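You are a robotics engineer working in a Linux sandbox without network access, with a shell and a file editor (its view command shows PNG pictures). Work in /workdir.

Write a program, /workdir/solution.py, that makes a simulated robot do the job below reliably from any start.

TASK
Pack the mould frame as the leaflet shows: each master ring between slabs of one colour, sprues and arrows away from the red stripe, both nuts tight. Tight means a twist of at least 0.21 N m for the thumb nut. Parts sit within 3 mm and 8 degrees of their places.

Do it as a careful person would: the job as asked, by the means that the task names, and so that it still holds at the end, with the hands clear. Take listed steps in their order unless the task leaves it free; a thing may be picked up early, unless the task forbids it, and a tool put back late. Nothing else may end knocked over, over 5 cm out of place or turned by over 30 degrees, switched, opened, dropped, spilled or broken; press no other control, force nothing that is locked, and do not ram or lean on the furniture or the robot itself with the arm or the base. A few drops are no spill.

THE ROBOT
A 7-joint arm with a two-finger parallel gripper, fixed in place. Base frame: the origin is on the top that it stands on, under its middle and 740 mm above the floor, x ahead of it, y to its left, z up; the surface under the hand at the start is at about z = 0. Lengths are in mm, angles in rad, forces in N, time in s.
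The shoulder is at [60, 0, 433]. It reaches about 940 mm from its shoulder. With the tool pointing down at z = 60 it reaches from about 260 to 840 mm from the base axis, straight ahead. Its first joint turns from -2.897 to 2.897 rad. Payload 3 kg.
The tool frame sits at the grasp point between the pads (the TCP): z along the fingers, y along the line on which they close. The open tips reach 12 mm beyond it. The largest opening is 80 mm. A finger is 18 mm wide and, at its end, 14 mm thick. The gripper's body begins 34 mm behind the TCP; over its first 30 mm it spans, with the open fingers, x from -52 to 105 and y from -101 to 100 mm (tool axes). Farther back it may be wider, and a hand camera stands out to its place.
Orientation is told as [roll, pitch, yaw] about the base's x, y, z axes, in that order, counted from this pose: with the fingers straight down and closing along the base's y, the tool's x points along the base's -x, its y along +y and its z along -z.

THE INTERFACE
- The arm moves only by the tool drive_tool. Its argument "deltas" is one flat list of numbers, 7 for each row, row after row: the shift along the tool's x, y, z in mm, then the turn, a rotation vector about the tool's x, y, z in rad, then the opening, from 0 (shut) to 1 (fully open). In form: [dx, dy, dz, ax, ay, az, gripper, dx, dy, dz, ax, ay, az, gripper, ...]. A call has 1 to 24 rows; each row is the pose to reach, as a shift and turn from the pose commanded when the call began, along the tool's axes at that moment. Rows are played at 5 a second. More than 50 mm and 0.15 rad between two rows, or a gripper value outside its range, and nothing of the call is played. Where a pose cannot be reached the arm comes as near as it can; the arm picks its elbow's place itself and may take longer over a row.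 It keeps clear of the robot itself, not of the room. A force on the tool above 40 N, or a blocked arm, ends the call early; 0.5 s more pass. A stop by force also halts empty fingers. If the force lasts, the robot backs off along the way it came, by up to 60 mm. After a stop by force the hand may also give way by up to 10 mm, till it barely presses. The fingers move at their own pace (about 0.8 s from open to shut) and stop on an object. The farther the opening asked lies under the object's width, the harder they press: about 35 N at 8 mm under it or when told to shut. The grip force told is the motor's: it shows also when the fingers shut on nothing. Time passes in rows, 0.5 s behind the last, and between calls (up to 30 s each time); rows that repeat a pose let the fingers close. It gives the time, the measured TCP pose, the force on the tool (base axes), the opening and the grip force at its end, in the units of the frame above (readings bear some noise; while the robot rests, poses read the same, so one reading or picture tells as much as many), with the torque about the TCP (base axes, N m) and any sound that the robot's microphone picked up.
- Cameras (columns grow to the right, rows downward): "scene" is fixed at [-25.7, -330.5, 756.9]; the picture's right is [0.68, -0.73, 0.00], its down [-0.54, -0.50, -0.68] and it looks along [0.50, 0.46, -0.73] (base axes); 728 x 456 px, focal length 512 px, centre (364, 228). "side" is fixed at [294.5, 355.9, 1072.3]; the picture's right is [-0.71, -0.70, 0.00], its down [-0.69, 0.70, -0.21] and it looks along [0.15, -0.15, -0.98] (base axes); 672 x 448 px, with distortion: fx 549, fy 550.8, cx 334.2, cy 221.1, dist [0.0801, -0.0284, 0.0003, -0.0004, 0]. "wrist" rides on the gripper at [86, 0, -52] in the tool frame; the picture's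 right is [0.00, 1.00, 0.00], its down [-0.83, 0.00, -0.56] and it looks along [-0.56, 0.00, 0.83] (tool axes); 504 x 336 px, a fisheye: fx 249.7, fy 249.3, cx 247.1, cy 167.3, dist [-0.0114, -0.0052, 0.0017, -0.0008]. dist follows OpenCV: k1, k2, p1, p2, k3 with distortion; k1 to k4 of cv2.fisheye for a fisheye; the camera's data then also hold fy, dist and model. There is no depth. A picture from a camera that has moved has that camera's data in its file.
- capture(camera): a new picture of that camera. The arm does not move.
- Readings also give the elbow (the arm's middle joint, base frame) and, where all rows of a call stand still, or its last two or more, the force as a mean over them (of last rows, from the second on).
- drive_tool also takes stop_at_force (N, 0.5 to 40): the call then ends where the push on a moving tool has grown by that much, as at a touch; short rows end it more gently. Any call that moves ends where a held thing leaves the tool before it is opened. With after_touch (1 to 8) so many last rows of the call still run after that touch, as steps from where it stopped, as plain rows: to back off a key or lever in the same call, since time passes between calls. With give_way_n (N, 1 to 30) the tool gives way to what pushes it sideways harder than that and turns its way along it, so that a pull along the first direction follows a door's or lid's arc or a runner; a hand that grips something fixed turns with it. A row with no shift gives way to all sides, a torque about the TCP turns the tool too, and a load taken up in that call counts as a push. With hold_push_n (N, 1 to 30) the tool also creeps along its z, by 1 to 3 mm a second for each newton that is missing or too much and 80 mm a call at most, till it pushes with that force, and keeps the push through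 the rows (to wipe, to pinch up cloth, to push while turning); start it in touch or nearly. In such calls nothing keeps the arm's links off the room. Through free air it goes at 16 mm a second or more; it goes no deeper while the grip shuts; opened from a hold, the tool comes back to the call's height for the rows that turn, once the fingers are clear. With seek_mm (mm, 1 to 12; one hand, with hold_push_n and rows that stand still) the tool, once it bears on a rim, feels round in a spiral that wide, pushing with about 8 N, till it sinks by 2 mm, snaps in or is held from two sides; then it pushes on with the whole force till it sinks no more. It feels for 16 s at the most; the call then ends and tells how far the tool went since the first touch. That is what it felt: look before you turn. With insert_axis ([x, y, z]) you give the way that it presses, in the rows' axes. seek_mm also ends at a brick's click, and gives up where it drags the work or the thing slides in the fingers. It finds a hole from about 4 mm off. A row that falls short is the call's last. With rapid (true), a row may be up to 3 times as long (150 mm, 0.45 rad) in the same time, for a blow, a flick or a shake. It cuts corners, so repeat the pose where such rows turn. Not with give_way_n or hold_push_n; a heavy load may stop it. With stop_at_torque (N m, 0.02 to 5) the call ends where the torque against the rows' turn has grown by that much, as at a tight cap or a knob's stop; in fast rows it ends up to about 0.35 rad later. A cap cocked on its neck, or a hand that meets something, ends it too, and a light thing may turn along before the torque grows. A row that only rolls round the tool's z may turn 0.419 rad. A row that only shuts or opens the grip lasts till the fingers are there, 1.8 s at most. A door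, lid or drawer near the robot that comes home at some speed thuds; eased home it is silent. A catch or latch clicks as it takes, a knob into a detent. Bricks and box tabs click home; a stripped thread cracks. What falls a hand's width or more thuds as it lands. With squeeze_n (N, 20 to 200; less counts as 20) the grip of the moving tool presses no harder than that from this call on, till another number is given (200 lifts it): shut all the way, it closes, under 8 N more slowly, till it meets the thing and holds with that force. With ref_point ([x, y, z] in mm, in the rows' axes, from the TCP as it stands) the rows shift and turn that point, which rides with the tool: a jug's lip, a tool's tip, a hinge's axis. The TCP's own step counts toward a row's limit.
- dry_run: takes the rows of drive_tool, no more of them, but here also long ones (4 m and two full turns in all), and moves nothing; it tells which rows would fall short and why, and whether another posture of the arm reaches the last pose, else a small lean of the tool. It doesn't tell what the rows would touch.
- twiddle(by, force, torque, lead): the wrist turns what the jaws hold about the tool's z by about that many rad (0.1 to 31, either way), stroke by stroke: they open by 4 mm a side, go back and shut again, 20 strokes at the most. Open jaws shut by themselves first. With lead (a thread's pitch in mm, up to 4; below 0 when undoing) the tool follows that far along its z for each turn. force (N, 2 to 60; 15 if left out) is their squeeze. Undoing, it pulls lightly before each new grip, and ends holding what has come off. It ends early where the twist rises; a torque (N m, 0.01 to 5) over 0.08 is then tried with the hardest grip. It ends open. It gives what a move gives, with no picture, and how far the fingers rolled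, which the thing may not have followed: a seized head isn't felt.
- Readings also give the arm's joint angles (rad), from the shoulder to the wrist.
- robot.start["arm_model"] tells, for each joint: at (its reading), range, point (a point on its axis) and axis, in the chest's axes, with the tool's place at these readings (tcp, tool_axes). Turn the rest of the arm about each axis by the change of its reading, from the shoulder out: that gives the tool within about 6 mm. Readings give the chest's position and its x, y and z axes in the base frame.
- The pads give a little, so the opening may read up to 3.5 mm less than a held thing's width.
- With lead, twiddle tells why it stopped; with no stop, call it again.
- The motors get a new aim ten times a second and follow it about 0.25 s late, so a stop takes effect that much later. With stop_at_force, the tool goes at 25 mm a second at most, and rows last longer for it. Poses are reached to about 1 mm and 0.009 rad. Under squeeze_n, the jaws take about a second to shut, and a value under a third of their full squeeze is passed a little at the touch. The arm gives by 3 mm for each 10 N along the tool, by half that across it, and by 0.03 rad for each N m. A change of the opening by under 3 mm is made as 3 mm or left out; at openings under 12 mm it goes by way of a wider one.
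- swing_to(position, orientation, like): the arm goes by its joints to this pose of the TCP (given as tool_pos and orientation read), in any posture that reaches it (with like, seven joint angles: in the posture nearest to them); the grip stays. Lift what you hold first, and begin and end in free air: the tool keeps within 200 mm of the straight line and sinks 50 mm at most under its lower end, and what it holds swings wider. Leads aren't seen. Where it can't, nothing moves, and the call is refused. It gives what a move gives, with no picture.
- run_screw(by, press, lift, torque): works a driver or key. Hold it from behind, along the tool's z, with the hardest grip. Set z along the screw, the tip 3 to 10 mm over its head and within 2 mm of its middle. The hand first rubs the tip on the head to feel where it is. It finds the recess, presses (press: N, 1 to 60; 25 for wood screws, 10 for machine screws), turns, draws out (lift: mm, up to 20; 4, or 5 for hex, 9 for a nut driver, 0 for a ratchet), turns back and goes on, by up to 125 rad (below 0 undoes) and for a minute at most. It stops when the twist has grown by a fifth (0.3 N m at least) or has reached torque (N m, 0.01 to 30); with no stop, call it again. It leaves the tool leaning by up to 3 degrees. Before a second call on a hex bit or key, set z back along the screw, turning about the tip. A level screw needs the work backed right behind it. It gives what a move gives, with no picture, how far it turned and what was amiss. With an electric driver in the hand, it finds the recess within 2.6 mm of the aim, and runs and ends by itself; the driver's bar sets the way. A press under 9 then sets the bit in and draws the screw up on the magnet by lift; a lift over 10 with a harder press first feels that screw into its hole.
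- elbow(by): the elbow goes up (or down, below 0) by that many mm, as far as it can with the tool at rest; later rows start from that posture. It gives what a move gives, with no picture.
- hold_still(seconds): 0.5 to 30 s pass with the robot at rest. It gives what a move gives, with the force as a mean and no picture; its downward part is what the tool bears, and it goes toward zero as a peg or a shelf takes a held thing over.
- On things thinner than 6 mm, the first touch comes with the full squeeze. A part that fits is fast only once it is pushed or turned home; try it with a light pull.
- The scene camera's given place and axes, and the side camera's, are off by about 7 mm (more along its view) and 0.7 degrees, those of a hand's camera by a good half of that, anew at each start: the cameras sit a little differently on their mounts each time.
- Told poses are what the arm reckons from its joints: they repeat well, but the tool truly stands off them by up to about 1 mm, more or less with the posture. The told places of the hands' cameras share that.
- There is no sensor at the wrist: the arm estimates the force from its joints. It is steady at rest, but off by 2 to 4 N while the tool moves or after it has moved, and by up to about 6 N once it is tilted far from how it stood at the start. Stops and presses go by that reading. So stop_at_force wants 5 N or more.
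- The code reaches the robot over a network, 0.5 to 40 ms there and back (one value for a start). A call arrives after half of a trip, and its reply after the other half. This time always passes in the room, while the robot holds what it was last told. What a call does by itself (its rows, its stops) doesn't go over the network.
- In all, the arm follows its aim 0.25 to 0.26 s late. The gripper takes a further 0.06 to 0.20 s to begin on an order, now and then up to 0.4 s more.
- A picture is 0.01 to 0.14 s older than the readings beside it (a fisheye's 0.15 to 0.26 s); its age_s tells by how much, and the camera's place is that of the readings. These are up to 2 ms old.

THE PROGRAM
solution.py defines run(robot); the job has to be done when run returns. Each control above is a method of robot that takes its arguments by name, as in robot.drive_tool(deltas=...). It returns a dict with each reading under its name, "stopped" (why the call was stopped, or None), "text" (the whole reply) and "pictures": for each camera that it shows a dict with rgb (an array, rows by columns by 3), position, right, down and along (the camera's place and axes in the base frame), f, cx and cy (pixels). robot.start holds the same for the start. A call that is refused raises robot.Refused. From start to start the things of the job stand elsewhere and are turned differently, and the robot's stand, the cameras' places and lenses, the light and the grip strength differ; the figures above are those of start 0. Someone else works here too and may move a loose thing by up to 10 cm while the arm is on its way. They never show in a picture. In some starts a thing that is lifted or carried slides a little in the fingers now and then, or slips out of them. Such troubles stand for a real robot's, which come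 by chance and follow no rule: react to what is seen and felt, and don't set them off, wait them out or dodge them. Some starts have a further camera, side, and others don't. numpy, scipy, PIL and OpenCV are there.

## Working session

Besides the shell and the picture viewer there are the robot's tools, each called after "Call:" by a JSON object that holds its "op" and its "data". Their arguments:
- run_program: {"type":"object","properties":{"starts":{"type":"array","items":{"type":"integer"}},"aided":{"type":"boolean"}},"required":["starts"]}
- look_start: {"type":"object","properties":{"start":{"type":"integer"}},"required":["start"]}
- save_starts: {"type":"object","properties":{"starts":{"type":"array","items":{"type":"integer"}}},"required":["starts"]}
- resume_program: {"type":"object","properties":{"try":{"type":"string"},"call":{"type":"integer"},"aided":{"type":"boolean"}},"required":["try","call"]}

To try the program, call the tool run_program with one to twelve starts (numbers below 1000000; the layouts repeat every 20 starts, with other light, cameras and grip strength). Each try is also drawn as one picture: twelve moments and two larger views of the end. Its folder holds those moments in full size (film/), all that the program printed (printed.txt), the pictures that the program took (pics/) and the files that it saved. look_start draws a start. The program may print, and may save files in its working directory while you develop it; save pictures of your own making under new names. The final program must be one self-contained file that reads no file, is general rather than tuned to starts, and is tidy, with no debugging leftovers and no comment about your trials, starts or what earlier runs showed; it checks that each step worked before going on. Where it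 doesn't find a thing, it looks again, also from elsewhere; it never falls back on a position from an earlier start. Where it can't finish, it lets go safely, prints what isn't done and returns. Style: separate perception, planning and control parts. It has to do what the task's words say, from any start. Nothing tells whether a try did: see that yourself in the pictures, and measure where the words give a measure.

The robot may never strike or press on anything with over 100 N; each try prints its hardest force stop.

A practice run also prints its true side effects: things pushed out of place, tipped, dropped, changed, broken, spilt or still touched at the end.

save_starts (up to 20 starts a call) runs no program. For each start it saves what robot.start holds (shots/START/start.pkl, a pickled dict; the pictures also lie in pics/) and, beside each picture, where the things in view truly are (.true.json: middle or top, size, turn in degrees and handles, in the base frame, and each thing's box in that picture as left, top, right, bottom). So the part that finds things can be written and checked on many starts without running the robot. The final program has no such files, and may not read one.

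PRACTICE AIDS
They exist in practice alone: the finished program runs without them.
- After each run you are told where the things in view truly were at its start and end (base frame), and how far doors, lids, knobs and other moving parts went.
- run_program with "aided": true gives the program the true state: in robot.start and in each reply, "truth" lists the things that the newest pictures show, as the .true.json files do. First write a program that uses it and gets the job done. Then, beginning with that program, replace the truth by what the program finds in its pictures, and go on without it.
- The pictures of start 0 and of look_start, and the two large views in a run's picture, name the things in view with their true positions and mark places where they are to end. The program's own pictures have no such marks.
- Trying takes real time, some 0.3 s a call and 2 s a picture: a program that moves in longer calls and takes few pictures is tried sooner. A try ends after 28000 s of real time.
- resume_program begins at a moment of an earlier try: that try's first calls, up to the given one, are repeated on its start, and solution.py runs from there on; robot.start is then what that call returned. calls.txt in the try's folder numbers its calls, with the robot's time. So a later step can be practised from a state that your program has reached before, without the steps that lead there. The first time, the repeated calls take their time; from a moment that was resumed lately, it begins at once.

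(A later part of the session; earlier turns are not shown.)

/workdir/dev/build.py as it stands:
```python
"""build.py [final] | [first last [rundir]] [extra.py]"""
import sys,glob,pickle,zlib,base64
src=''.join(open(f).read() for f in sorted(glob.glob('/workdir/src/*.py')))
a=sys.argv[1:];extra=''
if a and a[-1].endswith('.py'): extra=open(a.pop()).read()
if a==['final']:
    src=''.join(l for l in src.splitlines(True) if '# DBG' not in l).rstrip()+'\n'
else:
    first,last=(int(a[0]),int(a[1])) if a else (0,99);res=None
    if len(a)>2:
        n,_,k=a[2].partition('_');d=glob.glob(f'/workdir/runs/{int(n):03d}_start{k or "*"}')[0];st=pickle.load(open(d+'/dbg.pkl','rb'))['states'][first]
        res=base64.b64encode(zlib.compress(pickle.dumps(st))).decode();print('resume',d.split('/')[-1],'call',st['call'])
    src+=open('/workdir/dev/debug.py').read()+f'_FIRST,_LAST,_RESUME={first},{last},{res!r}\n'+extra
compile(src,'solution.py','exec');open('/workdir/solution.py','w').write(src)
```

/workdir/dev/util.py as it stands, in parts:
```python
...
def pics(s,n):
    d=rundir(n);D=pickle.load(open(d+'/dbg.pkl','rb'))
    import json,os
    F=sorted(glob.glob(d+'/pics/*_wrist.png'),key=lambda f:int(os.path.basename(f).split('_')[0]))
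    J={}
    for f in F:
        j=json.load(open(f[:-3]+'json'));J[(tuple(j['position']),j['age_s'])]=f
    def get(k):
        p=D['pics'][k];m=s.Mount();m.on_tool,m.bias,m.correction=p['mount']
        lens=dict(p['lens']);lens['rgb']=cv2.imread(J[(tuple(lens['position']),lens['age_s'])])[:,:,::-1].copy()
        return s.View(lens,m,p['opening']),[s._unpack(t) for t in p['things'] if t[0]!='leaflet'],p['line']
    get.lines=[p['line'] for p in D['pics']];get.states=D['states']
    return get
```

Call:
{"op": "run_program", "data": {"starts": [112,113,114,115,116,117,118,119,1203,1206,1208,1210]}}

```text
start 112: the program ran to its end; ended at 984 s after 742 calls; force stops 0; side effects: none; picture: runs/040_start112/film.png
truly, at the start (base frame, mm): guide pin middle [763.0, 192.0, 23.0], turned 78.0 degrees; guide pin middle [751.0, 134.0, 23.0], turned 78.0 degrees; window frame middle [277.0, 6.0, 6.0], turned -109.0 degrees; window frame middle [375.0, -121.0, 6.0], turned -136.0 degrees; pink rubber bed middle [488.0, 338.0, 6.0], turned -101.0 degrees; pink rubber cover middle [746.0, 283.0, 6.0], turned -138.0 degrees; master ring middle [543.0, 252.0, 5.0], turned 141.0 degrees; orange rubber bed middle [556.0, 397.0, 6.0], turned -132.0 degrees; orange rubber cover middle [810.0, 364.0, 6.0], turned -139.0 degrees; master ring middle [424.0, 221.0, 5.0], turned 155.0 degrees; blue rubber bed middle [648.0, 481.0, 6.0], turned -147.0 degrees; blue rubber cover middle [656.0, 250.0, 6.0], turned -154.0 degrees; master ring middle [405.0, 121.0, 5.0], turned 134.0 degrees; press plate middle [625.0, 21.0, 14.0], turned -136.0 degrees; thumb nut middle [497.0, -121.0, 8.0], turned 54.0 degrees; thumb nut middle [432.0, -185.0, 8.0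], turned 43.0 degrees
truly, at the end (base frame, mm): guide pin middle [486.0, 29.0, 24.0], turned 64.0 degrees; guide pin middle [580.0, 206.0, 24.0], turned 100.0 degrees; window frame middle [533.0, 118.0, 32.0], turned -135.0 degrees; window frame middle [533.0, 118.0, 20.0], turned -135.0 degrees; pink rubber bed middle [574.0, 158.0, 20.0], turned -135.0 degrees; pink rubber cover middle [574.0, 159.0, 32.0], turned -135.0 degrees; master ring middle [495.0, 73.0, 26.0], turned -135.0 degrees; orange rubber bed middle [533.0, 118.0, 20.0], turned -135.0 degrees; orange rubber cover middle [533.0, 118.0, 32.0], turned -135.0 degrees; master ring middle [578.0, 156.0, 26.0], turned -135.0 degrees; blue rubber bed middle [492.0, 76.0, 20.0], turned -135.0 degrees; blue rubber cover middle [492.0, 77.0, 32.0], turned -135.0 degrees; master ring middle [536.0, 115.0, 26.0], turned -135.0 degrees; press plate middle [533.0, 118.0, 52.0], turned -135.0 degrees; thumb nut middle [601.0, 185.0, 52.0], turned -86.0 degrees; thumb nut middle [465.0, 49.0, 52.0], turned -111.0 degrees
The mould frame is packed and both nuts are tight.

start 113: the program ran to its end; ended at 988 s after 744 calls; force stops 0; side effects: none; picture: runs/040_start113/film.png
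truly, at the start (base frame, mm): guide pin middle [789.0, 227.0, 23.0], turned 62.0 degrees; guide pin middle [761.0, 174.0, 23.0], turned 62.0 degrees; window frame middle [244.0, 81.0, 6.0], turned -141.0 degrees; window frame middle [351.0, -72.0, 6.0], turned -132.0 degrees; pink rubber bed middle [536.0, 334.0, 6.0], turned -131.0 degrees; pink rubber cover middle [739.0, 280.0, 6.0], turned -136.0 degrees; master ring middle [494.0, 267.0, 5.0], turned 151.0 degrees; orange rubber bed middle [670.0, 327.0, 6.0], turned -144.0 degrees; orange rubber cover middle [805.0, 364.0, 6.0], turned -115.0 degrees; master ring middle [544.0, 252.0, 5.0], turned 136.0 degrees; blue rubber bed middle [666.0, 460.0, 6.0], turned -115.0 degrees; blue rubber cover middle [640.0, 239.0, 6.0], turned -130.0 degrees; master ring middle [418.0, 169.0, 5.0], turned 144.0 degrees; press plate middle [634.0, 35.0, 14.0], turned -133.0 degrees; thumb nut middle [476.0, -97.0, 8.0], turned 63.0 degrees; thumb nut middle [441.0, -158.0, 8.0], turned 36.0 degrees
truly, at the end (base frame, mm): guide pin middle [486.0, 29.0, 24.0], turned 50.0 degrees; guide pin middle [581.0, 206.0, 24.0], turned 70.0 degrees; window frame middle [534.0, 117.0, 32.0], turned -135.0 degrees; window frame middle [534.0, 118.0, 20.0], turned -135.0 degrees; pink rubber bed middle [574.0, 159.0, 20.0], turned -135.0 degrees; pink rubber cover middle [575.0, 159.0, 32.0], turned -135.0 degrees; master ring middle [536.0, 114.0, 26.0], turned -135.0 degrees; orange rubber bed middle [533.0, 118.0, 20.0], turned -135.0 degrees; orange rubber cover middle [533.0, 117.0, 32.0], turned -135.0 degrees; master ring middle [495.0, 73.0, 26.0], turned -135.0 degrees; blue rubber bed middle [492.0, 77.0, 20.0], turned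 -135.0 degrees; blue rubber cover middle [493.0, 76.0, 32.0], turned -135.0 degrees; master ring middle [577.0, 155.0, 26.0], turned -135.0 degrees; press plate middle [533.0, 118.0, 52.0], turned -135.0 degrees; thumb nut middle [601.0, 185.0, 52.0], turned -40.0 degrees; thumb nut middle [465.0, 49.0, 52.0], turned -93.0 degrees
The mould frame is packed and both nuts are tight.

start 114: the program ran to its end; ended at 1081 s after 778 calls; force stops 0; side effects: none; picture: runs/040_start114/film.png
truly, at the start (base frame, mm): guide pin middle [818.0, 211.0, 23.0], turned 58.0 degrees; guide pin middle [787.0, 160.0, 23.0], turned 58.0 degrees; window frame middle [257.0, -16.0, 6.0], turned -139.0 degrees; window frame middle [363.0, -124.0, 6.0], turned -129.0 degrees; pink rubber bed middle [590.0, 317.0, 6.0], turned -126.0 degrees; pink rubber cover middle [742.0, 255.0, 6.0], turned -141.0 degrees; master ring middle [482.0, 270.0, 5.0], turned 129.0 degrees; orange rubber bed middle [547.0, 394.0, 6.0], turned -134.0 degrees; orange rubber cover middle [836.0, 311.0, 6.0], turned -178.0 degrees; master ring middle [456.0, 192.0, 5.0], turned 125.0 degrees; blue rubber bed middle [675.0, 461.0, 6.0], turned -167.0 degrees; blue rubber cover middle [648.0, 243.0, 6.0], turned -136.0 degrees; master ring middle [367.0, 120.0, 5.0], turned 148.0 degrees; press plate middle [622.0, 28.0, 14.0], turned -131.0 degrees; thumb nut middle [515.0, -131.0, 8.0], turned 35.0 degrees; thumb nut middle [488.0, -198.0, 8.0], turned 32.0 degrees
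truly, at the end (base frame, mm): guide pin middle [486.0, 29.0, 24.0], turned -10.0 degrees; guide pin middle [581.0, 206.0, 24.0], turned 85.0 degrees; window frame middle [533.0, 118.0, 32.0], turned -135.0 degrees; window frame middle [533.0, 118.0, 20.0], turned -135.0 degrees; pink rubber bed middle [575.0, 159.0, 20.0], turned -135.0 degrees; pink rubber cover middle [575.0, 159.0, 32.0], turned -135.0 degrees; master ring middle [495.0, 74.0, 26.0], turned -136.0 degrees; orange rubber bed middle [533.0, 118.0, 20.0], turned -135.0 degrees; orange rubber cover middle [533.0, 119.0, 32.0], turned -135.0 degrees; master ring middle [536.0, 116.0, 26.0], turned -136.0 degrees; blue rubber bed middle [492.0, 77.0, 20.0], turned -135.0 degrees; blue rubber cover middle [492.0, 78.0, 32.0], turned -135.0 degrees; master ring middle [577.0, 156.0, 26.0], turned -135.0 degrees; press plate middle [533.0, 118.0, 52.0], turned -135.0 degrees; thumb nut middle [601.0, 185.0, 52.0], turned -100.0 degrees; thumb nut middle [465.0, 50.0, 52.0], turned -159.0 degrees
The mould frame is packed and both nuts are tight.

start 115: the program ran to its end; ended at 1145 s after 843 calls; force stops 0; side effects: none; picture: runs/040_start115/film.png
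truly, at the start (base frame, mm): guide pin middle [769.0, 262.0, 23.0], turned 32.0 degrees; guide pin middle [718.0, 230.0, 23.0], turned 32.0 degrees; window frame middle [234.0, 37.0, 6.0], turned -135.0 degrees; window frame middle [343.0, -94.0, 6.0], turned -135.0 degrees; pink rubber bed middle [465.0, 365.0, 6.0], turned -115.0 degrees; pink rubber cover middle [688.0, 328.0, 6.0], turned -138.0 degrees; master ring middle [371.0, 265.0, 5.0], turned 130.0 degrees; orange rubber bed middle [619.0, 407.0, 6.0], turned -134.0 degrees; orange rubber cover middle [782.0, 401.0, 6.0], turned -128.0 degrees; master ring middle [503.0, 289.0, 5.0], turned 145.0 degrees; blue rubber bed middle [687.0, 455.0, 6.0], turned -105.0 degrees; blue rubber cover middle [614.0, 269.0, 6.0], turned -128.0 degrees; master ring middle [389.0, 203.0, 5.0], turned 137.0 degrees; press plate middle [593.0, 74.0, 14.0], turned -131.0 degrees; thumb nut middle [516.0, -53.0, 8.0], turned 45.0 degrees; thumb nut middle [430.0, -141.0, 8.0], turned 73.0 degrees
truly, at the end (base frame, mm): guide pin middle [447.0, 65.0, 24.0], turned 3.0 degrees; guide pin middle [545.0, 240.0, 24.0], turned 38.0 degrees; window frame middle [496.0, 153.0, 32.0], turned -136.0 degrees; window frame middle [496.0, 153.0, 20.0], turned -136.0 degrees; pink rubber bed middle [538.0, 193.0, 20.0], turned -136.0 degrees; pink rubber cover middle [537.0, 193.0, 32.0], turned -136.0 degrees; master ring middle [499.0, 150.0, 26.0], turned -136.0 degrees; orange rubber bed middle [496.0, 153.0, 20.0], turned -136.0 degrees; orange rubber cover middle [496.0, 153.0, 32.0], turned -136.0 degrees; master ring middle [458.0, 109.0, 26.0], turned -136.0 degrees; blue rubber bed middle [455.0, 113.0, 20.0],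 turned -136.0 degrees; blue rubber cover middle [455.0, 113.0, 32.0], turned -136.0 degrees; master ring middle [540.0, 190.0, 26.0], turned -137.0 degrees; press plate middle [496.0, 153.0, 53.0], turned -136.0 degrees; thumb nut middle [427.0, 86.0, 54.0], turned -145.0 degrees; thumb nut middle [565.0, 219.0, 52.0], turned -6.0 degrees
window frame: stopped in row 7: the held thing left the tool; the commanded pose is now the measured one
window frame: the fingers are empty
press plate: stopped in row 2: the held thing left the tool; the commanded pose is now the measured one
press plate: the fingers are empty
The mould frame is packed and both nuts are tight.

start 116: the program ran to its end; ended at 984 s after 729 calls; force stops 0; side effects: none; picture: runs/040_start116/film.png
truly, at the start (base frame, mm): guide pin middle [691.0, -345.0, 23.0], turned 21.0 degrees; guide pin middle [635.0, -366.0, 23.0], turned 21.0 degrees; window frame middle [326.0, -59.0, 6.0], turned 175.0 degrees; window frame middle [174.0, -273.0, 6.0], turned 160.0 degrees; pink rubber bed middle [627.0, -173.0, 6.0], turned -165.0 degrees; pink rubber cover middle [717.0, -264.0, 6.0], turned 166.0 degrees; master ring middle [548.0, -111.0, 5.0], turned 100.0 degrees; orange rubber bed middle [646.0, -26.0, 6.0], turned 146.0 degrees; orange rubber cover middle [840.0, -292.0, 6.0], turned 159.0 degrees; master ring middle [453.0, -149.0, 5.0], turned 78.0 degrees; blue rubber bed middle [823.0, -108.0, 6.0], turned -177.0 degrees; blue rubber cover middle [635.0, -261.0, 6.0], turned -169.0 degrees; master ring middle [378.0, -153.0, 5.0], turned 98.0 degrees; press plate middle [437.0, -364.0, 14.0], turned 178.0 degrees; thumb nut middle [282.0, -392.0,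 8.0], turned -17.0 degrees; thumb nut middle [200.0, -449.0, 8.0], turned -18.0 degrees
truly, at the end (base frame, mm): guide pin middle [364.0, -273.0, 24.0], turned 5.0 degrees; guide pin middle [556.0, -214.0, 24.0], turned 25.0 degrees; window frame middle [460.0, -243.0, 32.0], turned -180.0 degrees; window frame middle [460.0, -244.0, 20.0], turned -180.0 degrees; pink rubber bed middle [518.0, -244.0, 20.0], turned -180.0 degrees; pink rubber cover middle [518.0, -244.0, 32.0], turned -180.0 degrees; master ring middle [518.0, -248.0, 26.0], turned 180.0 degrees; orange rubber bed middle [460.0, -244.0, 20.0], turned -180.0 degrees; orange rubber cover middle [459.0, -243.0, 32.0], turned 180.0 degrees; master ring middle [460.0, -248.0, 26.0], turned 180.0 degrees; blue rubber bed middle [402.0, -244.0, 20.0], turned -179.0 degrees; blue rubber cover middle [402.0, -244.0, 32.0], turned -179.0 degrees; master ring middle [402.0, -248.0, 26.0], turned 180.0 degrees; press plate middle [460.0, -243.0, 52.0], turned -180.0 degrees; thumb nut middle [556.0, -244.0, 52.0], turned -148.0 degrees; thumb nut middle [364.0, -244.0, 52.0], turned 139.0 degrees
The mould frame is packed and both nuts are tight.

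start 117: the program ran to its end; ended at 1104 s after 816 calls; force stops 0; side effects: none; picture: runs/040_start117/film.png
truly, at the start (base frame, mm): guide pin middle [805.0, 267.0, 23.0], turned 38.0 degrees; guide pin middle [758.0, 230.0, 23.0], turned 38.0 degrees; window frame middle [233.0, 34.0, 6.0], turned -133.0 degrees; window frame middle [348.0, -87.0, 6.0], turned -132.0 degrees; pink rubber bed middle [435.0, 339.0, 6.0], turned -139.0 degrees; pink rubber cover middle [736.0, 145.0, 6.0], turned -162.0 degrees; master ring middle [428.0, 238.0, 5.0], turned 123.0 degrees; orange rubber bed middle [500.0, 408.0, 6.0], turned -128.0 degrees; orange rubber cover middle [822.0, 336.0, 6.0], turned -133.0 degrees; master ring middle [500.0, 243.0, 5.0], turned 126.0 degrees; blue rubber bed middle [738.0, 388.0, 6.0], turned -115.0 degrees; blue rubber cover middle [683.0, 275.0, 6.0], turned -112.0 degrees; master ring middle [377.0, 167.0, 5.0], turned 123.0 degrees; press plate middle [611.0, 14.0, 14.0], turned -139.0 degrees; thumb nut middle [492.0, -84.0, 8.0], turned 35.0 degrees; thumb nut middle [448.0, -194.0, 8.0], turned 6.0 degrees
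truly, at the end (base frame, mm): guide pin middle [485.0, 29.0, 24.0], turned -26.0 degrees; guide pin middle [580.0, 206.0, 24.0], turned 40.0 degrees; window frame middle [532.0, 118.0, 32.0], turned -135.0 degrees; window frame middle [533.0, 118.0, 20.0], turned -135.0 degrees; pink rubber bed middle [573.0, 159.0, 20.0], turned -135.0 degrees; pink rubber cover middle [573.0, 159.0, 32.0], turned -135.0 degrees; master ring middle [536.0, 115.0, 26.0], turned -134.0 degrees; orange rubber bed middle [532.0, 118.0, 20.0], turned -135.0 degrees; orange rubber cover middle [532.0, 118.0, 32.0], turned -135.0 degrees; master ring middle [494.0, 73.0, 26.0], turned -135.0 degrees; blue rubber bed middle [492.0, 77.0, 20.0], turned -135.0 degrees; blue rubber cover middle [491.0, 77.0, 32.0], turned -135.0 degrees; master ring middle [577.0, 155.0, 26.0], turned -135.0 degrees; press plate middle [533.0, 118.0, 52.0], turned -135.0 degrees; thumb nut middle [600.0, 185.0, 52.0], turned -110.0 degrees; thumb nut middle [465.0, 50.0, 52.0], turned -163.0 degrees
The mould frame is packed and both nuts are tight.

start 118: the program ran to its end; ended at 1133 s after 811 calls; force stops 0; side effects: none; picture: runs/040_start118/film.png
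truly, at the start (base frame, mm): guide pin middle [773.0, 218.0, 23.0], turned 46.0 degrees; guide pin middle [731.0, 175.0, 23.0], turned 46.0 degrees; window frame middle [252.0, 45.0, 6.0], turned -141.0 degrees; window frame middle [366.0, -67.0, 6.0], turned -136.0 degrees; pink rubber bed middle [592.0, 299.0, 6.0], turned -113.0 degrees; pink rubber cover middle [705.0, 313.0, 6.0], turned -143.0 degrees; master ring middle [514.0, 329.0, 5.0], turned 124.0 degrees; orange rubber bed middle [549.0, 401.0, 6.0], turned -143.0 degrees; orange rubber cover middle [804.0, 359.0, 6.0], turned -160.0 degrees; master ring middle [417.0, 225.0, 5.0], turned 121.0 degrees; blue rubber bed middle [683.0, 505.0, 6.0], turned -155.0 degrees; blue rubber cover middle [670.0, 221.0, 6.0], turned -129.0 degrees; master ring middle [357.0, 181.0, 5.0], turned 113.0 degrees; press plate middle [587.0, 61.0, 14.0], turned -138.0 degrees; thumb nut middle [504.0, -65.0, 8.0], turned 63.0 degrees; thumb nut middle [416.0, -168.0, 8.0], turned 45.0 degrees
truly, at the end (base frame, mm): guide pin middle [450.0, 64.0, 24.0], turned 35.0 degrees; guide pin middle [545.0, 242.0, 24.0], turned 70.0 degrees; window frame middle [498.0, 153.0, 32.0], turned -135.0 degrees; window frame middle [498.0, 153.0, 20.0], turned -135.0 degrees; pink rubber bed middle [539.0, 195.0, 20.0], turned -135.0 degrees; pink rubber cover middle [539.0, 195.0, 32.0], turned -135.0 degrees; master ring middle [460.0, 109.0, 26.0], turned -135.0 degrees; orange rubber bed middle [498.0, 153.0, 20.0], turned -135.0 degrees; orange rubber cover middle [497.0, 153.0, 32.0], turned -135.0 degrees; master ring middle [501.0, 150.0, 26.0], turned -135.0 degrees; blue rubber bed middle [457.0, 112.0, 20.0],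 turned -135.0 degrees; blue rubber cover middle [456.0, 113.0, 32.0], turned -135.0 degrees; master ring middle [542.0, 192.0, 26.0], turned -135.0 degrees; press plate middle [498.0, 154.0, 52.0], turned -135.0 degrees; thumb nut middle [565.0, 221.0, 52.0], turned -73.0 degrees; thumb nut middle [430.0, 85.0, 52.0], turned 107.0 degrees
master ring: stopped in row 11: the held thing left the tool; the commanded pose is now the measured one
thumb nut: stopped in row 9: the held thing left the tool; the commanded pose is now the measured one
The mould frame is packed and both nuts are tight.

start 119: the program ran to its end; ended at 1107 s after 807 calls; force stops 0; side effects: none; picture: runs/040_start119/film.png
truly, at the start (base frame, mm): guide pin middle [743.0, 272.0, 23.0], turned 59.0 degrees; guide pin middle [712.0, 221.0, 23.0], turned 59.0 degrees; window frame middle [262.0, 29.0, 6.0], turned -134.0 degrees; window frame middle [338.0, -63.0, 6.0], turned -138.0 degrees; pink rubber bed middle [405.0, 377.0, 6.0], turned -126.0 degrees; pink rubber cover middle [674.0, 337.0, 6.0], turned -143.0 degrees; master ring middle [463.0, 308.0, 5.0], turned 112.0 degrees; orange rubber bed middle [572.0, 359.0, 6.0], turned -106.0 degrees; orange rubber cover middle [768.0, 341.0, 6.0], turned -132.0 degrees; master ring middle [433.0, 227.0, 5.0], turned 105.0 degrees; blue rubber bed middle [730.0, 432.0, 6.0], turned -162.0 degrees; blue rubber cover middle [628.0, 275.0, 6.0], turned -131.0 degrees; master ring middle [385.0, 261.0, 5.0], turned 144.0 degrees; press plate middle [595.0, 71.0, 14.0], turned -130.0 degrees; thumb nut middle [472.0, -77.0, 8.0], turned 60.0 degrees; thumb nut middle [417.0, -122.0, 8.0], turned 67.0 degrees
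truly, at the end (base frame, mm): guide pin middle [450.0, 64.0, 24.0], turned 35.0 degrees; guide pin middle [545.0, 241.0, 24.0], turned 70.0 degrees; window frame middle [497.0, 153.0, 32.0], turned -135.0 degrees; window frame middle [497.0, 153.0, 20.0], turned -135.0 degrees; pink rubber bed middle [538.0, 194.0, 20.0], turned -135.0 degrees; pink rubber cover middle [538.0, 194.0, 32.0], turned -135.0 degrees; master ring middle [459.0, 108.0, 26.0], turned -136.0 degrees; orange rubber bed middle [497.0, 152.0, 20.0], turned -135.0 degrees; orange rubber cover middle [497.0, 153.0, 32.0], turned -135.0 degrees; master ring middle [500.0, 149.0, 26.0], turned -134.0 degrees; blue rubber bed middle [456.0, 111.0, 20.0], turned -135.0 degrees; blue rubber cover middle [456.0, 112.0, 32.0], turned -135.0 degrees; master ring middle [542.0, 191.0, 26.0], turned -135.0 degrees; press plate middle [497.0, 153.0, 52.0], turned -135.0 degrees; thumb nut middle [566.0, 220.0, 52.0], turned -71.0 degrees; thumb nut middle [430.0, 85.0, 52.0], turned -75.0 degrees
The mould frame is packed and both nuts are tight.

start 1203: the program ran to its end; ended at 1027 s after 744 calls; force stops 0; side effects: none; picture: runs/040_start1203/film.png
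truly, at the start (base frame, mm): guide pin middle [744.0, -361.0, 23.0], turned 26.0 degrees; guide pin middle [690.0, -388.0, 23.0], turned 26.0 degrees; window frame middle [212.0, -175.0, 6.0], turned 180.0 degrees; window frame middle [167.0, -295.0, 6.0], turned -177.0 degrees; pink rubber bed middle [634.0, -155.0, 6.0], turned 165.0 degrees; pink rubber cover middle [709.0, -242.0, 6.0], turned -180.0 degrees; master ring middle [451.0, -79.0, 5.0], turned 72.0 degrees; orange rubber bed middle [582.0, -27.0, 6.0], turned 172.0 degrees; orange rubber cover middle [815.0, -280.0, 6.0], turned 165.0 degrees; master ring middle [486.0, -145.0, 5.0], turned 54.0 degrees; blue rubber bed middle [754.0, -72.0, 6.0], turned -159.0 degrees; blue rubber cover middle [642.0, -243.0, 6.0], turned -170.0 degrees; master ring middle [402.0, -138.0, 5.0], turned 94.0 degrees; press plate middle [460.0, -370.0, 14.0], turned 175.0 degrees; thumb nut middle [307.0, -384.0, 8.0], turned 2.0 degrees; thumb nut middle [192.0, -408.0, 8.0], turned -16.0 degrees
truly, at the end (base frame, mm): guide pin middle [364.0, -273.0, 24.0], turned -25.0 degrees; guide pin middle [556.0, -215.0, 24.0], turned 55.0 degrees; window frame middle [460.0, -244.0, 32.0], turned -180.0 degrees; window frame middle [460.0, -244.0, 20.0], turned -180.0 degrees; pink rubber bed middle [518.0, -244.0, 20.0], turned -180.0 degrees; pink rubber cover middle [518.0, -243.0, 32.0], turned -180.0 degrees; master ring middle [518.0, -248.0, 26.0], turned -179.0 degrees; orange rubber bed middle [460.0, -244.0, 20.0], turned -180.0 degrees; orange rubber cover middle [460.0, -244.0, 32.0], turned 180.0 degrees; master ring middle [460.0, -248.0, 26.0], turned 180.0 degrees; blue rubber bed middle [402.0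, -244.0, 20.0], turned -180.0 degrees; blue rubber cover middle [402.0, -244.0, 32.0], turned -180.0 degrees; press plate middle [460.0, -244.0, 52.0], turned 180.0 degrees; thumb nut middle [556.0, -244.0, 52.0], turned -138.0 degrees; thumb nut middle [364.0, -244.0, 52.0], turned 175.0 degrees; frame base plate middle [460.0, -244.0, 29.0], turned 180.0 degrees
The mould frame is packed and both nuts are tight.

start 1206: the program ran to its end; ended at 1047 s after 773 calls; force stops 0; side effects: none; picture: runs/040_start1206/film.png
truly, at the start (base frame, mm): guide pin middle [749.0, 205.0, 23.0], turned 30.0 degrees; guide pin middle [697.0, 175.0, 23.0], turned 30.0 degrees; window frame middle [237.0, 25.0, 6.0], turned -131.0 degrees; window frame middle [344.0, -82.0, 6.0], turned -140.0 degrees; pink rubber bed middle [398.0, 372.0, 6.0], turned -133.0 degrees; pink rubber cover middle [770.0, 294.0, 6.0], turned -96.0 degrees; master ring middle [460.0, 323.0, 5.0], turned 126.0 degrees; orange rubber bed middle [526.0, 370.0, 6.0], turned -146.0 degrees; orange rubber cover middle [787.0, 405.0, 6.0], turned -154.0 degrees; master ring middle [438.0, 223.0, 5.0], turned 118.0 degrees; blue rubber bed middle [590.0, 480.0, 6.0], turned -145.0 degrees; blue rubber cover middle [625.0, 277.0, 6.0], turned -120.0 degrees; master ring middle [352.0, 168.0, 5.0], turned 166.0 degrees; press plate middle [583.0, 55.0, 14.0], turned -136.0 degrees; thumb nut middle [495.0, -83.0, 8.0], turned 50.0 degrees; thumb nut middle [431.0, -172.0, 8.0], turned 43.0 degrees
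truly, at the end (base frame, mm): guide pin middle [450.0, 64.0, 24.0], turned 20.0 degrees; guide pin middle [545.0, 241.0, 24.0], turned 40.0 degrees; window frame middle [498.0, 153.0, 32.0], turned -135.0 degrees; window frame middle [497.0, 153.0, 20.0], turned -135.0 degrees; pink rubber bed middle [538.0, 194.0, 20.0], turned -135.0 degrees; pink rubber cover middle [538.0, 194.0, 32.0], turned -135.0 degrees; master ring middle [500.0, 149.0, 26.0], turned -135.0 degrees; orange rubber bed middle [497.0, 153.0, 20.0], turned -135.0 degrees; orange rubber cover middle [497.0, 153.0, 32.0], turned -135.0 degrees; master ring middle [459.0, 109.0, 26.0], turned -135.0 degrees; blue rubber bed middle [456.0, 112.0, 20.0], turned -135.0 degrees; blue rubber cover middle [456.0, 112.0, 32.0], turned -135.0 degrees; master ring middle [542.0, 191.0, 26.0], turned -134.0 degrees; press plate middle [497.0, 154.0, 52.0], turned -135.0 degrees; thumb nut middle [430.0, 85.0, 52.0], turned -99.0 degrees; thumb nut middle [565.0, 221.0, 52.0], turned -125.0 degrees
master ring: the master ring is gone from its place
The mould frame is packed and both nuts are tight.

start 1208: the program ran to its end; ended at 9 s after 5 calls; force stops 0; side effects: none; picture: runs/040_start1208/film.png
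truly, at the start (base frame, mm): guide pin middle [358.0, 749.0, 23.0], turned 88.0 degrees; guide pin middle [355.0, 689.0, 23.0], turned 88.0 degrees; window frame middle [54.0, 315.0, 6.0], turned -90.0 degrees; window frame middle [275.0, 192.0, 6.0], turned -80.0 degrees; pink rubber bed middle [91.0, 626.0, 6.0], turned -60.0 degrees; pink rubber cover middle [279.0, 706.0, 6.0], turned -96.0 degrees; master ring middle [75.0, 506.0, 5.0], turned 146.0 degrees; orange rubber bed middle [121.0, 714.0, 6.0], turned -93.0 degrees; orange rubber cover middle [274.0, 787.0, 6.0], turned -124.0 degrees; master ring middle [155.0, 468.0, 5.0], turned -171.0 degrees; blue rubber bed middle [120.0, 813.0, 6.0], turned -105.0 degrees; blue rubber cover middle [265.0, 628.0, 6.0], turned -87.0 degrees; master ring middle [128.0, 364.0, 5.0], turned -176.0 degrees; press plate middle [364.0, 442.0, 14.0], turned -87.0 degrees; thumb nut middle [371.0, 294.0, 8.0], turned 89.0 degrees; thumb nut middle [388.0, 240.0, 8.0], turned 77.0 degrees
truly, at the end (base frame, mm): guide pin middle [358.0, 749.0, 23.0], turned 88.0 degrees; guide pin middle [355.0, 689.0, 23.0], turned 88.0 degrees; window frame middle [54.0, 315.0, 6.0], turned -90.0 degrees; window frame middle [275.0, 192.0, 6.0], turned -80.0 degrees; pink rubber bed middle [91.0, 626.0, 6.0], turned -60.0 degrees; pink rubber cover middle [279.0, 706.0, 6.0], turned -96.0 degrees; master ring middle [75.0, 506.0, 5.0], turned 146.0 degrees; orange rubber bed middle [121.0, 714.0, 6.0], turned -93.0 degrees; orange rubber cover middle [274.0, 787.0, 6.0], turned -124.0 degrees; master ring middle [155.0, 468.0, 5.0], turned -171.0 degrees; blue rubber bed middle [120.0, 813.0, 6.0], turned -105.0 degrees;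 blue rubber cover middle [265.0, 628.0, 6.0], turned -87.0 degrees; master ring middle [128.0, 364.0, 5.0], turned -176.0 degrees; press plate middle [364.0, 442.0, 14.0], turned -87.0 degrees; thumb nut middle [371.0, 294.0, 8.0], turned 89.0 degrees; thumb nut middle [388.0, 240.0, 8.0], turned 77.0 degrees
Stopped: a pose is out of reach. Not done: guide pin, guide pin, window frame, pink bed, orange bed, blue bed, master ring, master ring, master ring, window frame, pink cover, orange cover, blue cover, press plate, thumb nut, thumb nut.

start 1210: the program ran to its end; ended at 1297 s after 915 calls; force stops 0; side effects: none; picture: runs/040_start1210/film.png
truly, at the start (base frame, mm): guide pin middle [832.0, 217.0, 23.0], turned 19.0 degrees; guide pin middle [775.0, 197.0, 23.0], turned 19.0 degrees; window frame middle [273.0, 19.0, 6.0], turned -104.0 degrees; window frame middle [365.0, -132.0, 6.0], turned -130.0 degrees; pink rubber bed middle [542.0, 361.0, 6.0], turned -132.0 degrees; pink rubber cover middle [727.0, 298.0, 6.0], turned -129.0 degrees; master ring middle [500.0, 261.0, 5.0], turned 119.0 degrees; orange rubber bed middle [656.0, 349.0, 6.0], turned -155.0 degrees; orange rubber cover middle [837.0, 307.0, 6.0], turned -134.0 degrees; master ring middle [459.0, 176.0, 5.0], turned 138.0 degrees; blue rubber bed middle [772.0, 429.0, 6.0], turned -144.0 degrees; blue rubber cover middle [661.0, 240.0, 6.0], turned -129.0 degrees; master ring middle [382.0, 141.0, 5.0], turned 157.0 degrees; press plate middle [620.0, 25.0, 14.0], turned -137.0 degrees; thumb nut middle [517.0, -115.0, 8.0], turned 39.0 degrees; thumb nut middle [460.0, -185.0, 8.0], turned 82.0 degrees
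truly, at the end (base frame, mm): guide pin middle [486.0, 28.0, 24.0], turned -41.0 degrees; guide pin middle [580.0, 206.0, 24.0], turned 25.0 degrees; window frame middle [533.0, 117.0, 32.0], turned -135.0 degrees; window frame middle [533.0, 117.0, 20.0], turned -135.0 degrees; pink rubber bed middle [574.0, 158.0, 20.0], turned -135.0 degrees; pink rubber cover middle [574.0, 158.0, 32.0], turned -135.0 degrees; master ring middle [536.0, 114.0, 26.0], turned -136.0 degrees; orange rubber bed middle [533.0, 117.0, 20.0], turned -135.0 degrees; orange rubber cover middle [533.0, 117.0, 32.0], turned -135.0 degrees; blue rubber bed middle [492.0, 76.0, 20.0], turned -135.0 degrees; blue rubber cover middle [492.0, 76.0, 32.0], turned -135.0 degrees; master ring middle [577.0, 155.0, 26.0], turned -135.0 degrees; press plate middle [534.0, 118.0, 52.0], turned -135.0 degrees; thumb nut middle [601.0, 185.0, 52.0], turned -102.0 degrees; thumb nut middle [465.0, 49.0, 52.0], turned -81.0 degrees; frame base plate middle [533.0, 117.0, 29.0], turned -135.0 degrees
master ring: stopped in row 9: the held thing left the tool; the commanded pose is now the measured one
orange cover: stopped in row 16: the held thing left the tool; the commanded pose is now the measured one
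orange cover: the fingers are empty
The mould frame is packed and both nuts are tight.
```

```bash
cd /workdir; cat runs/040_start1208/calls.txt; ls runs/040_start1208/pics; ls runs/040_start115/pics/*.png | sed 's/.*\///; s/_wrist.png//' | tr '\n' ' '; python3 - <<'EOF'
import glob,cv2,numpy as np
F=sorted(glob.glob(f'runs/040_start115/pics/*_wrist.png'))[-24:]
ims=[cv2.putText(cv2.imread(f),f.split('/')[-1][:3],(5,20),0,.6,(255,255,255),2) for f in F]
cv2.imwrite('tmp/b.png',np.vstack([np.hstack(ims[k:k+4]) for k in range(0,24,4)]))
EOF
```

```text
1 3.9 s drive_tool
2 6.6 s drive_tool
3 7.6 s drive_tool
4 8.5 s drive_tool
000_scene.json
000_scene.png
000_side.json
000_side.png
000_wrist.json
000_wrist.png
000_scene.png 000_side.png 000 005 009 012 017 020 024 030 034 038 042 046 050 053 057 073 077 080 084 089 104 107 111 114 119 153 156 160 163 167 189 193 196 199 204 224 227 231 234 237 251 254 257 262 287 290 294 297 300 312 315 318 321 327 336 340 343 346 349 360 363 366 369 372 386 389 392 401 404 407 411 414 417 420 434 437 440 443 446 450 453 482 485 488 491 494 516 519 522 525 528 542 545 548 551 574 577 580 583 586 609 612 615 618 626 629 632 636 639 642 645 663 666 669 673 677 769 772 775 778 784 897 
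```

View /workdir/tmp/b.png

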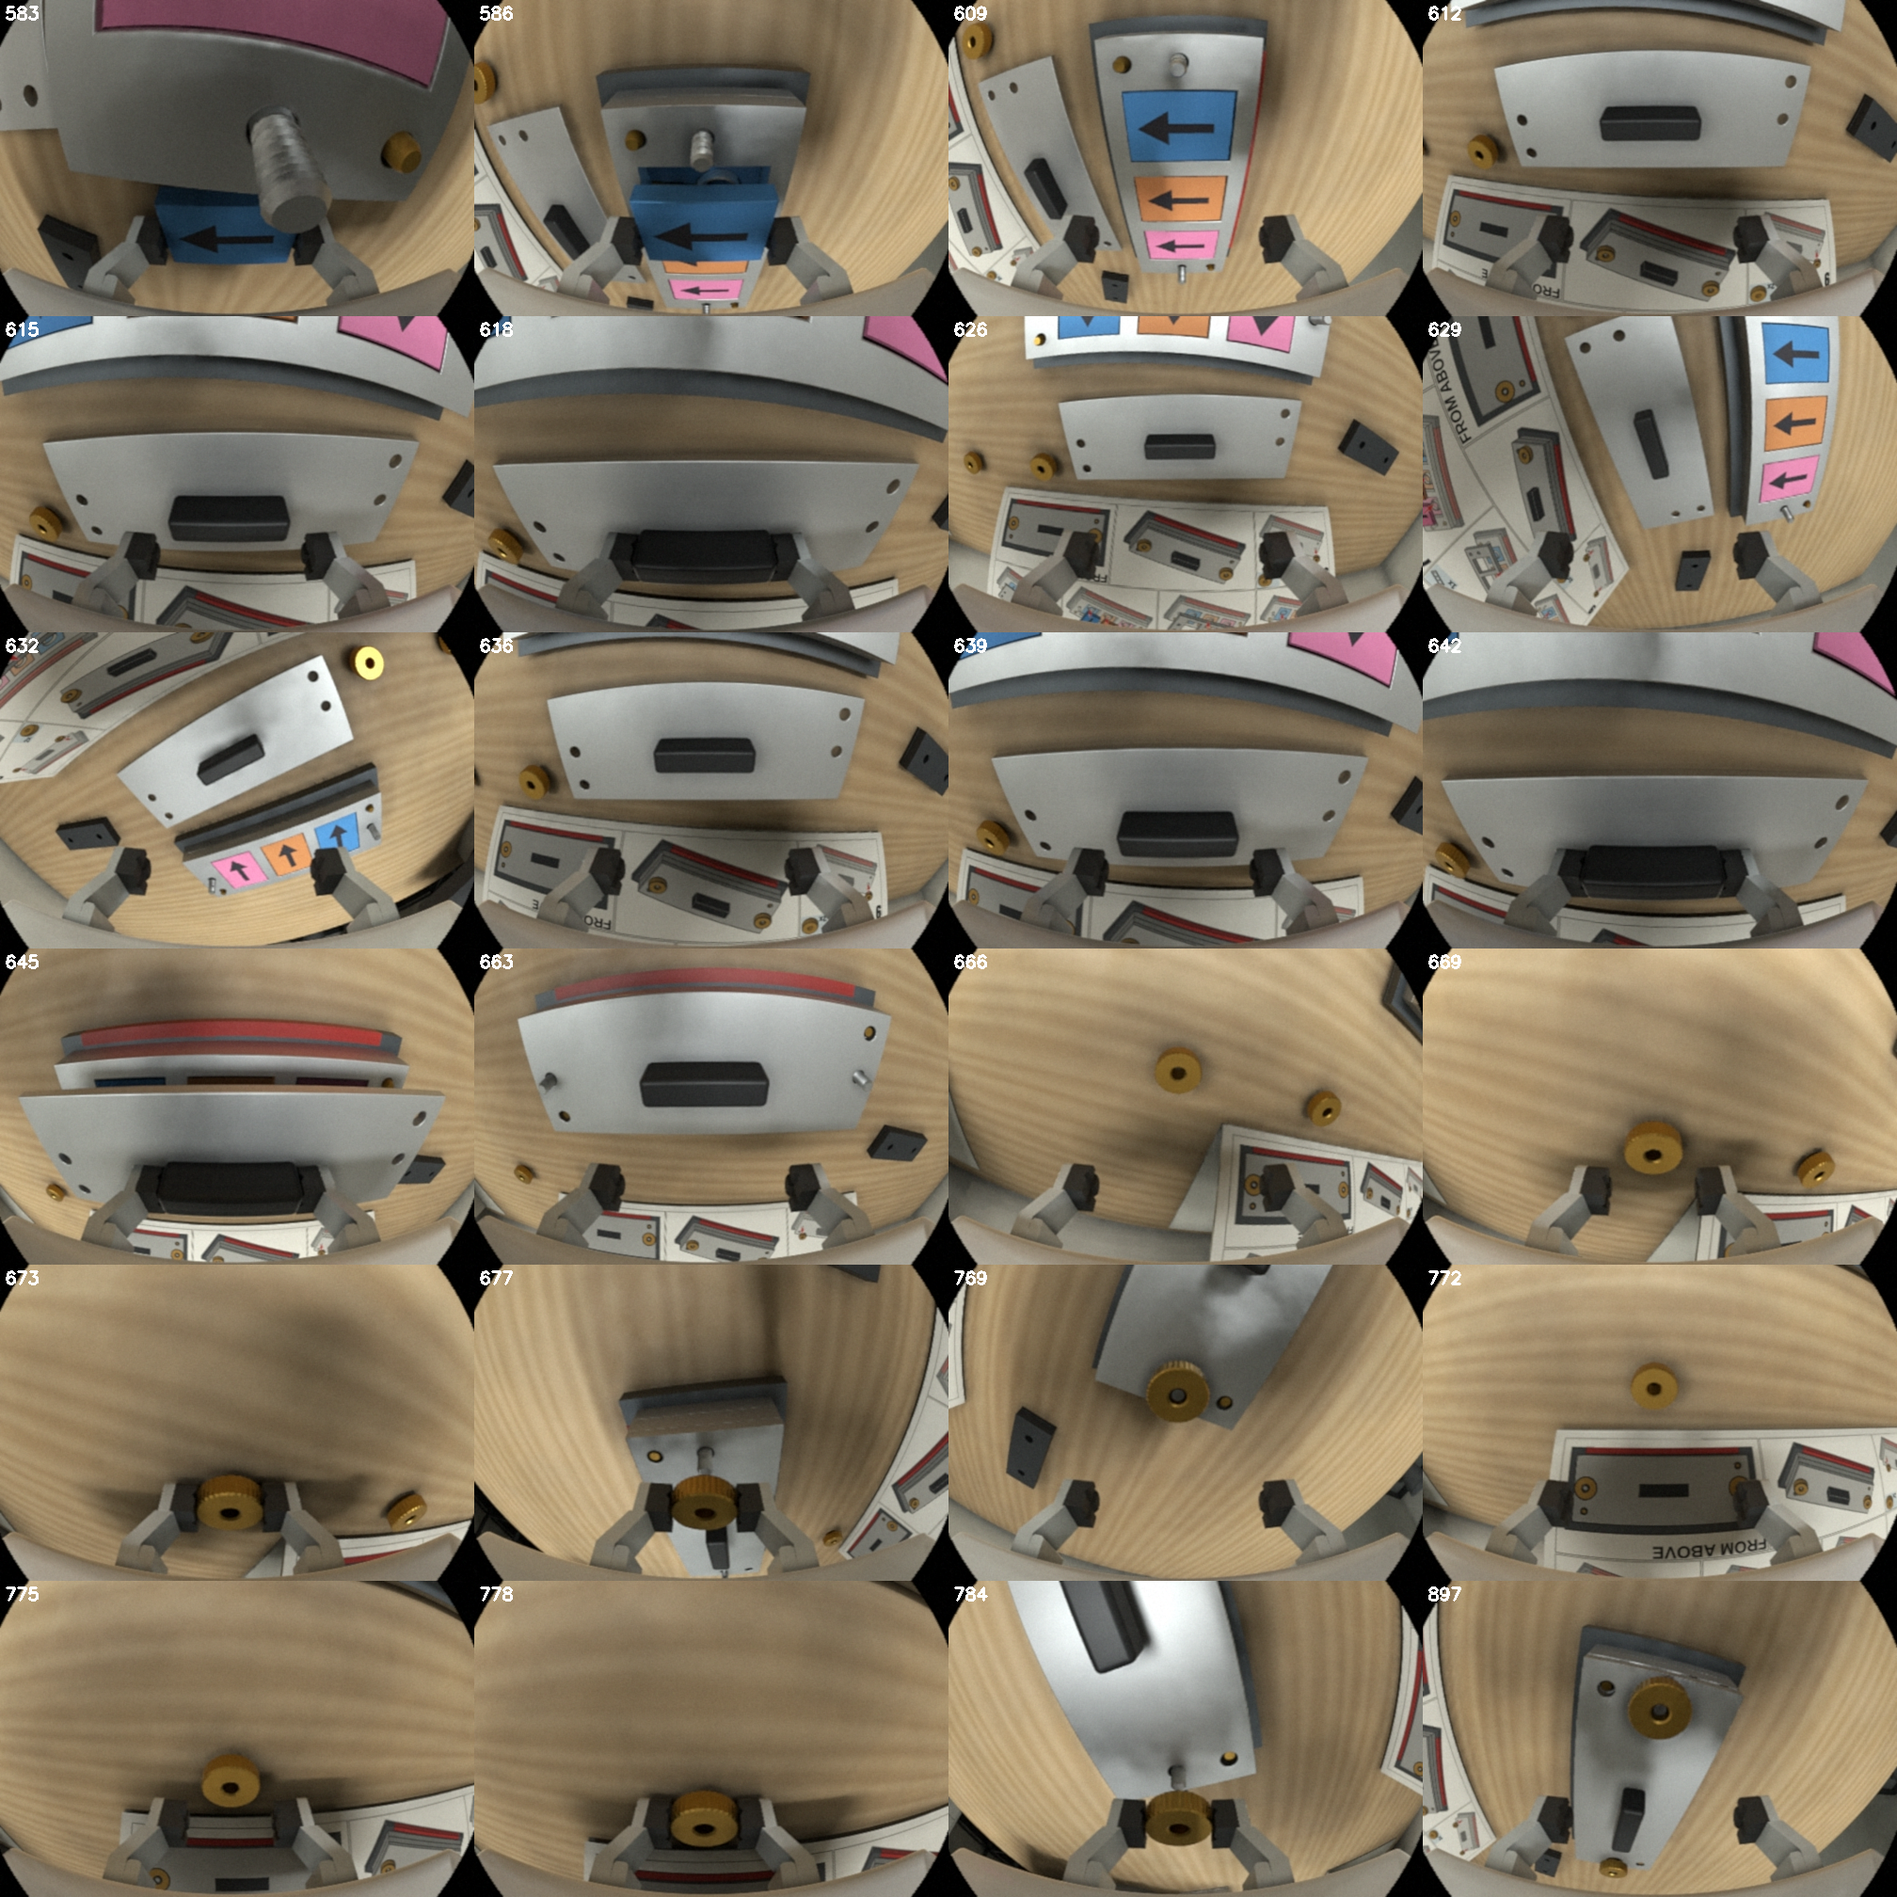

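```bash
cd /workdir && python3 dev/build.py && cat dev/util.py | head -40 && cat runs/040_start115/pics/009_wrist.json | head -c 700; echo; sed -n '700,843p' runs/040_start115/calls.txt | awk '{printf "%s:%s%s ",$1,$2,($4=="drive_tool"?"":$4)}'
```

```text
import numpy as np, cv2, pickle
def sheet(ims,cols,path,scale=1):
    h=max(i.shape[0] for i in ims); w=max(i.shape[1] for i in ims)
    rows=(len(ims)+cols-1)//cols
    S=np.zeros((rows*h,cols*w,3),np.uint8)
    for k,i in enumerate(ims):
        if i.ndim==2: i=np.dstack([i]*3)
        S[k//cols*h:k//cols*h+i.shape[0],k%cols*w:k%cols*w+i.shape[1]]=np.clip(i,0,255)
    if scale!=1: S=cv2.resize(S,None,fx=scale,fy=scale,interpolation=cv2.INTER_CUBIC if scale>1 else cv2.INTER_AREA)
    cv2.imwrite(path,S[:,:,::-1])
import glob,types,sys
def load():
    m=types.ModuleType('sol'); sys.modules['sol']=m
    src=''.join(open(f).read() for f in sorted(glob.glob('/workdir/src/*.py')))
    open('/workdir/tmp/sol_cat.py','w').write(src)
    exec(compile(src,'/workdir/tmp/sol_cat.py','exec'),m.__dict__); return m
def overlay(s,view,things,sc=2,crop=None,gamma=.75,others=True):
    im=cv2.resize((255*(np.asarray(view.lens['rgb'])/255.)**gamma).astype(np.uint8),None,fx=sc,fy=sc,interpolation=cv2.INTER_CUBIC)
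    for k,t in enumerate(things):
        _,px,_=s.visible_edges(view,t,[o for o in things if o is not t] if others else ())
        for p in px: cv2.circle(im,tuple(((p+.5)*sc*16-8).astype(int)),12,[(0,255,0),(255,0,0),(0,255,255),(255,255,0)][k%4],-1,cv2.LINE_AA,4)
    if crop is not None:
        x,y,w,h=[int(v*sc) for v in crop]; x=min(max(x-w//2,0),im.shape[1]-w);y=min(max(y-h//2,0),im.shape[0]-h); im=im[y:y+h,x:x+w]
    return im
np.set_printoptions(suppress=True,precision=2,linewidth=170)
def loaddbg():
    s=load(); exec(open('/workdir/dev/debug.py').read(),s.__dict__); return s
def rundir(n):
    n,_,k=str(n).partition('_');return glob.glob(f'/workdir/runs/{int(n):03d}_start'+(k or '*'))[0]
def pics(s,n):
    d=rundir(n);D=pickle.load(open(d+'/dbg.pkl','rb'))
    import json,os
    F=sorted(glob.glob(d+'/pics/*_wrist.png'),key=lambda f:int(os.path.basename(f).split('_')[0]))
    J={}
    for f in F:
        j=json.load(open(f[:-3]+'json'));J[(tuple(j['position']),j['age_s'])]=f
    def get(k):
        p=D['pics'][k];m=s.Mount();m.on_tool,m.bias,m.correction=p['mount']
        lens=dict(p['lens']);lens['rgb']=cv2.imread(J[(tuple(lens['position']),lens['age_s'])])[:,:,::-1].copy()
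        return s.View(lens,m,p['opening']),[s._unpack(t) for t in p['things'] if t[0]!='leaflet'],p['line']
{"position": [433.8, 212.7, 252.6], "right": [0.7048, 0.7094, 0.0036], "down": [0.586, -0.5852, 0.5605], "along": [0.3997, -0.3929, -0.8282], "f": 249.7, "cx": 247.1, "cy": 167.3, "fy": 249.3, "dist": [-0.0114, -0.0052, 0.0017, -0.0008], "model": "fisheye", "age_s": 0.163}
700:965.1 701:966.0 702:966.9 703:968.2 704:969.1 705:970.0 706:970.9 707:971.8 708:972.8 709:973.7 710:975.0 711:975.9 712:976.8 713:977.7 714:979.1swing_to 715:980.6 716:980.6capture 717:983.6swing_to 718:984.9 719:984.9capture 720:986.8 721:989.3 722:989.3capture 723:991.5 724:992.8 725:992.8capture 726:993.8 727:999.2 728:1004.5 729:1006.1 730:1006.1capture 731:1007.8 732:1009.1 733:1010.4 734:1011.4 735:1012.3 736:1013.2 737:1014.1 738:1015.0 739:1016.9 740:1018.9 741:1020.3 742:1021.0 743:1022.9 744:1024.8 745:1026.3 746:1028.2 747:1030.2 748:1031.1 749:1031.8 750:1033.7 751:1035.7 752:1037.2 753:1039.2 754:1041.2 755:1042.1 756:1042.8 757:1044.8 758:1046.7 759:1048.2 760:1050.2 761:1052.1 762:1053.0 763:1053.7 764:1055.6 765:1057.5 766:1058.8 767:1060.8 768:1062.7 769:1063.6 770:1064.3 771:1066.2 772:1068.1 773:1069.6 774:1071.6 775:1073.7 776:1074.6 777:1075.3 778:1077.2 779:1079.1 780:1081.0 781:1083.0 782:1084.9 783:1086.2 784:1086.9 785:1088.8 786:1090.7 787:1091.7 788:1092.6 789:1093.5 790:1094.4 791:1095.3 792:1096.2 793:1097.2 794:1098.1 795:1099.4 796:1100.3 797:1101.2 798:1102.1 799:1103.0 800:1103.9 801:1104.9 802:1105.8 803:1106.7 804:1107.6 805:1108.5 806:1109.4 807:1110.3 808:1111.2 809:1112.2 810:1113.1 811:1114.0 812:1114.9 813:1115.8 814:1116.7 815:1117.7 816:1118.6 817:1119.5 818:1120.4 819:1121.3 820:1122.2 821:1123.1 822:1124.0 823:1124.9 824:1125.9 825:1126.8 826:1127.7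 827:1128.6 828:1129.5 829:1130.4 830:1131.3 831:1132.3 832:1133.2 833:1134.1 834:1135.0 835:1136.3 836:1137.6 837:1138.6 838:1139.5 839:1141.4swing_to 840:1142.9 841:1142.9capture 842:1144.2 843:1145.1 
```

Call:
{"op": "save_starts", "data": {"starts": [115,1208]}}

```text
shots/115: start.pkl, pics/000_scene.true.json, pics/000_wrist.true.json, pics/000_side.true.json
shots/1208: start.pkl, pics/000_scene.true.json, pics/000_wrist.true.json, pics/000_side.true.json
```

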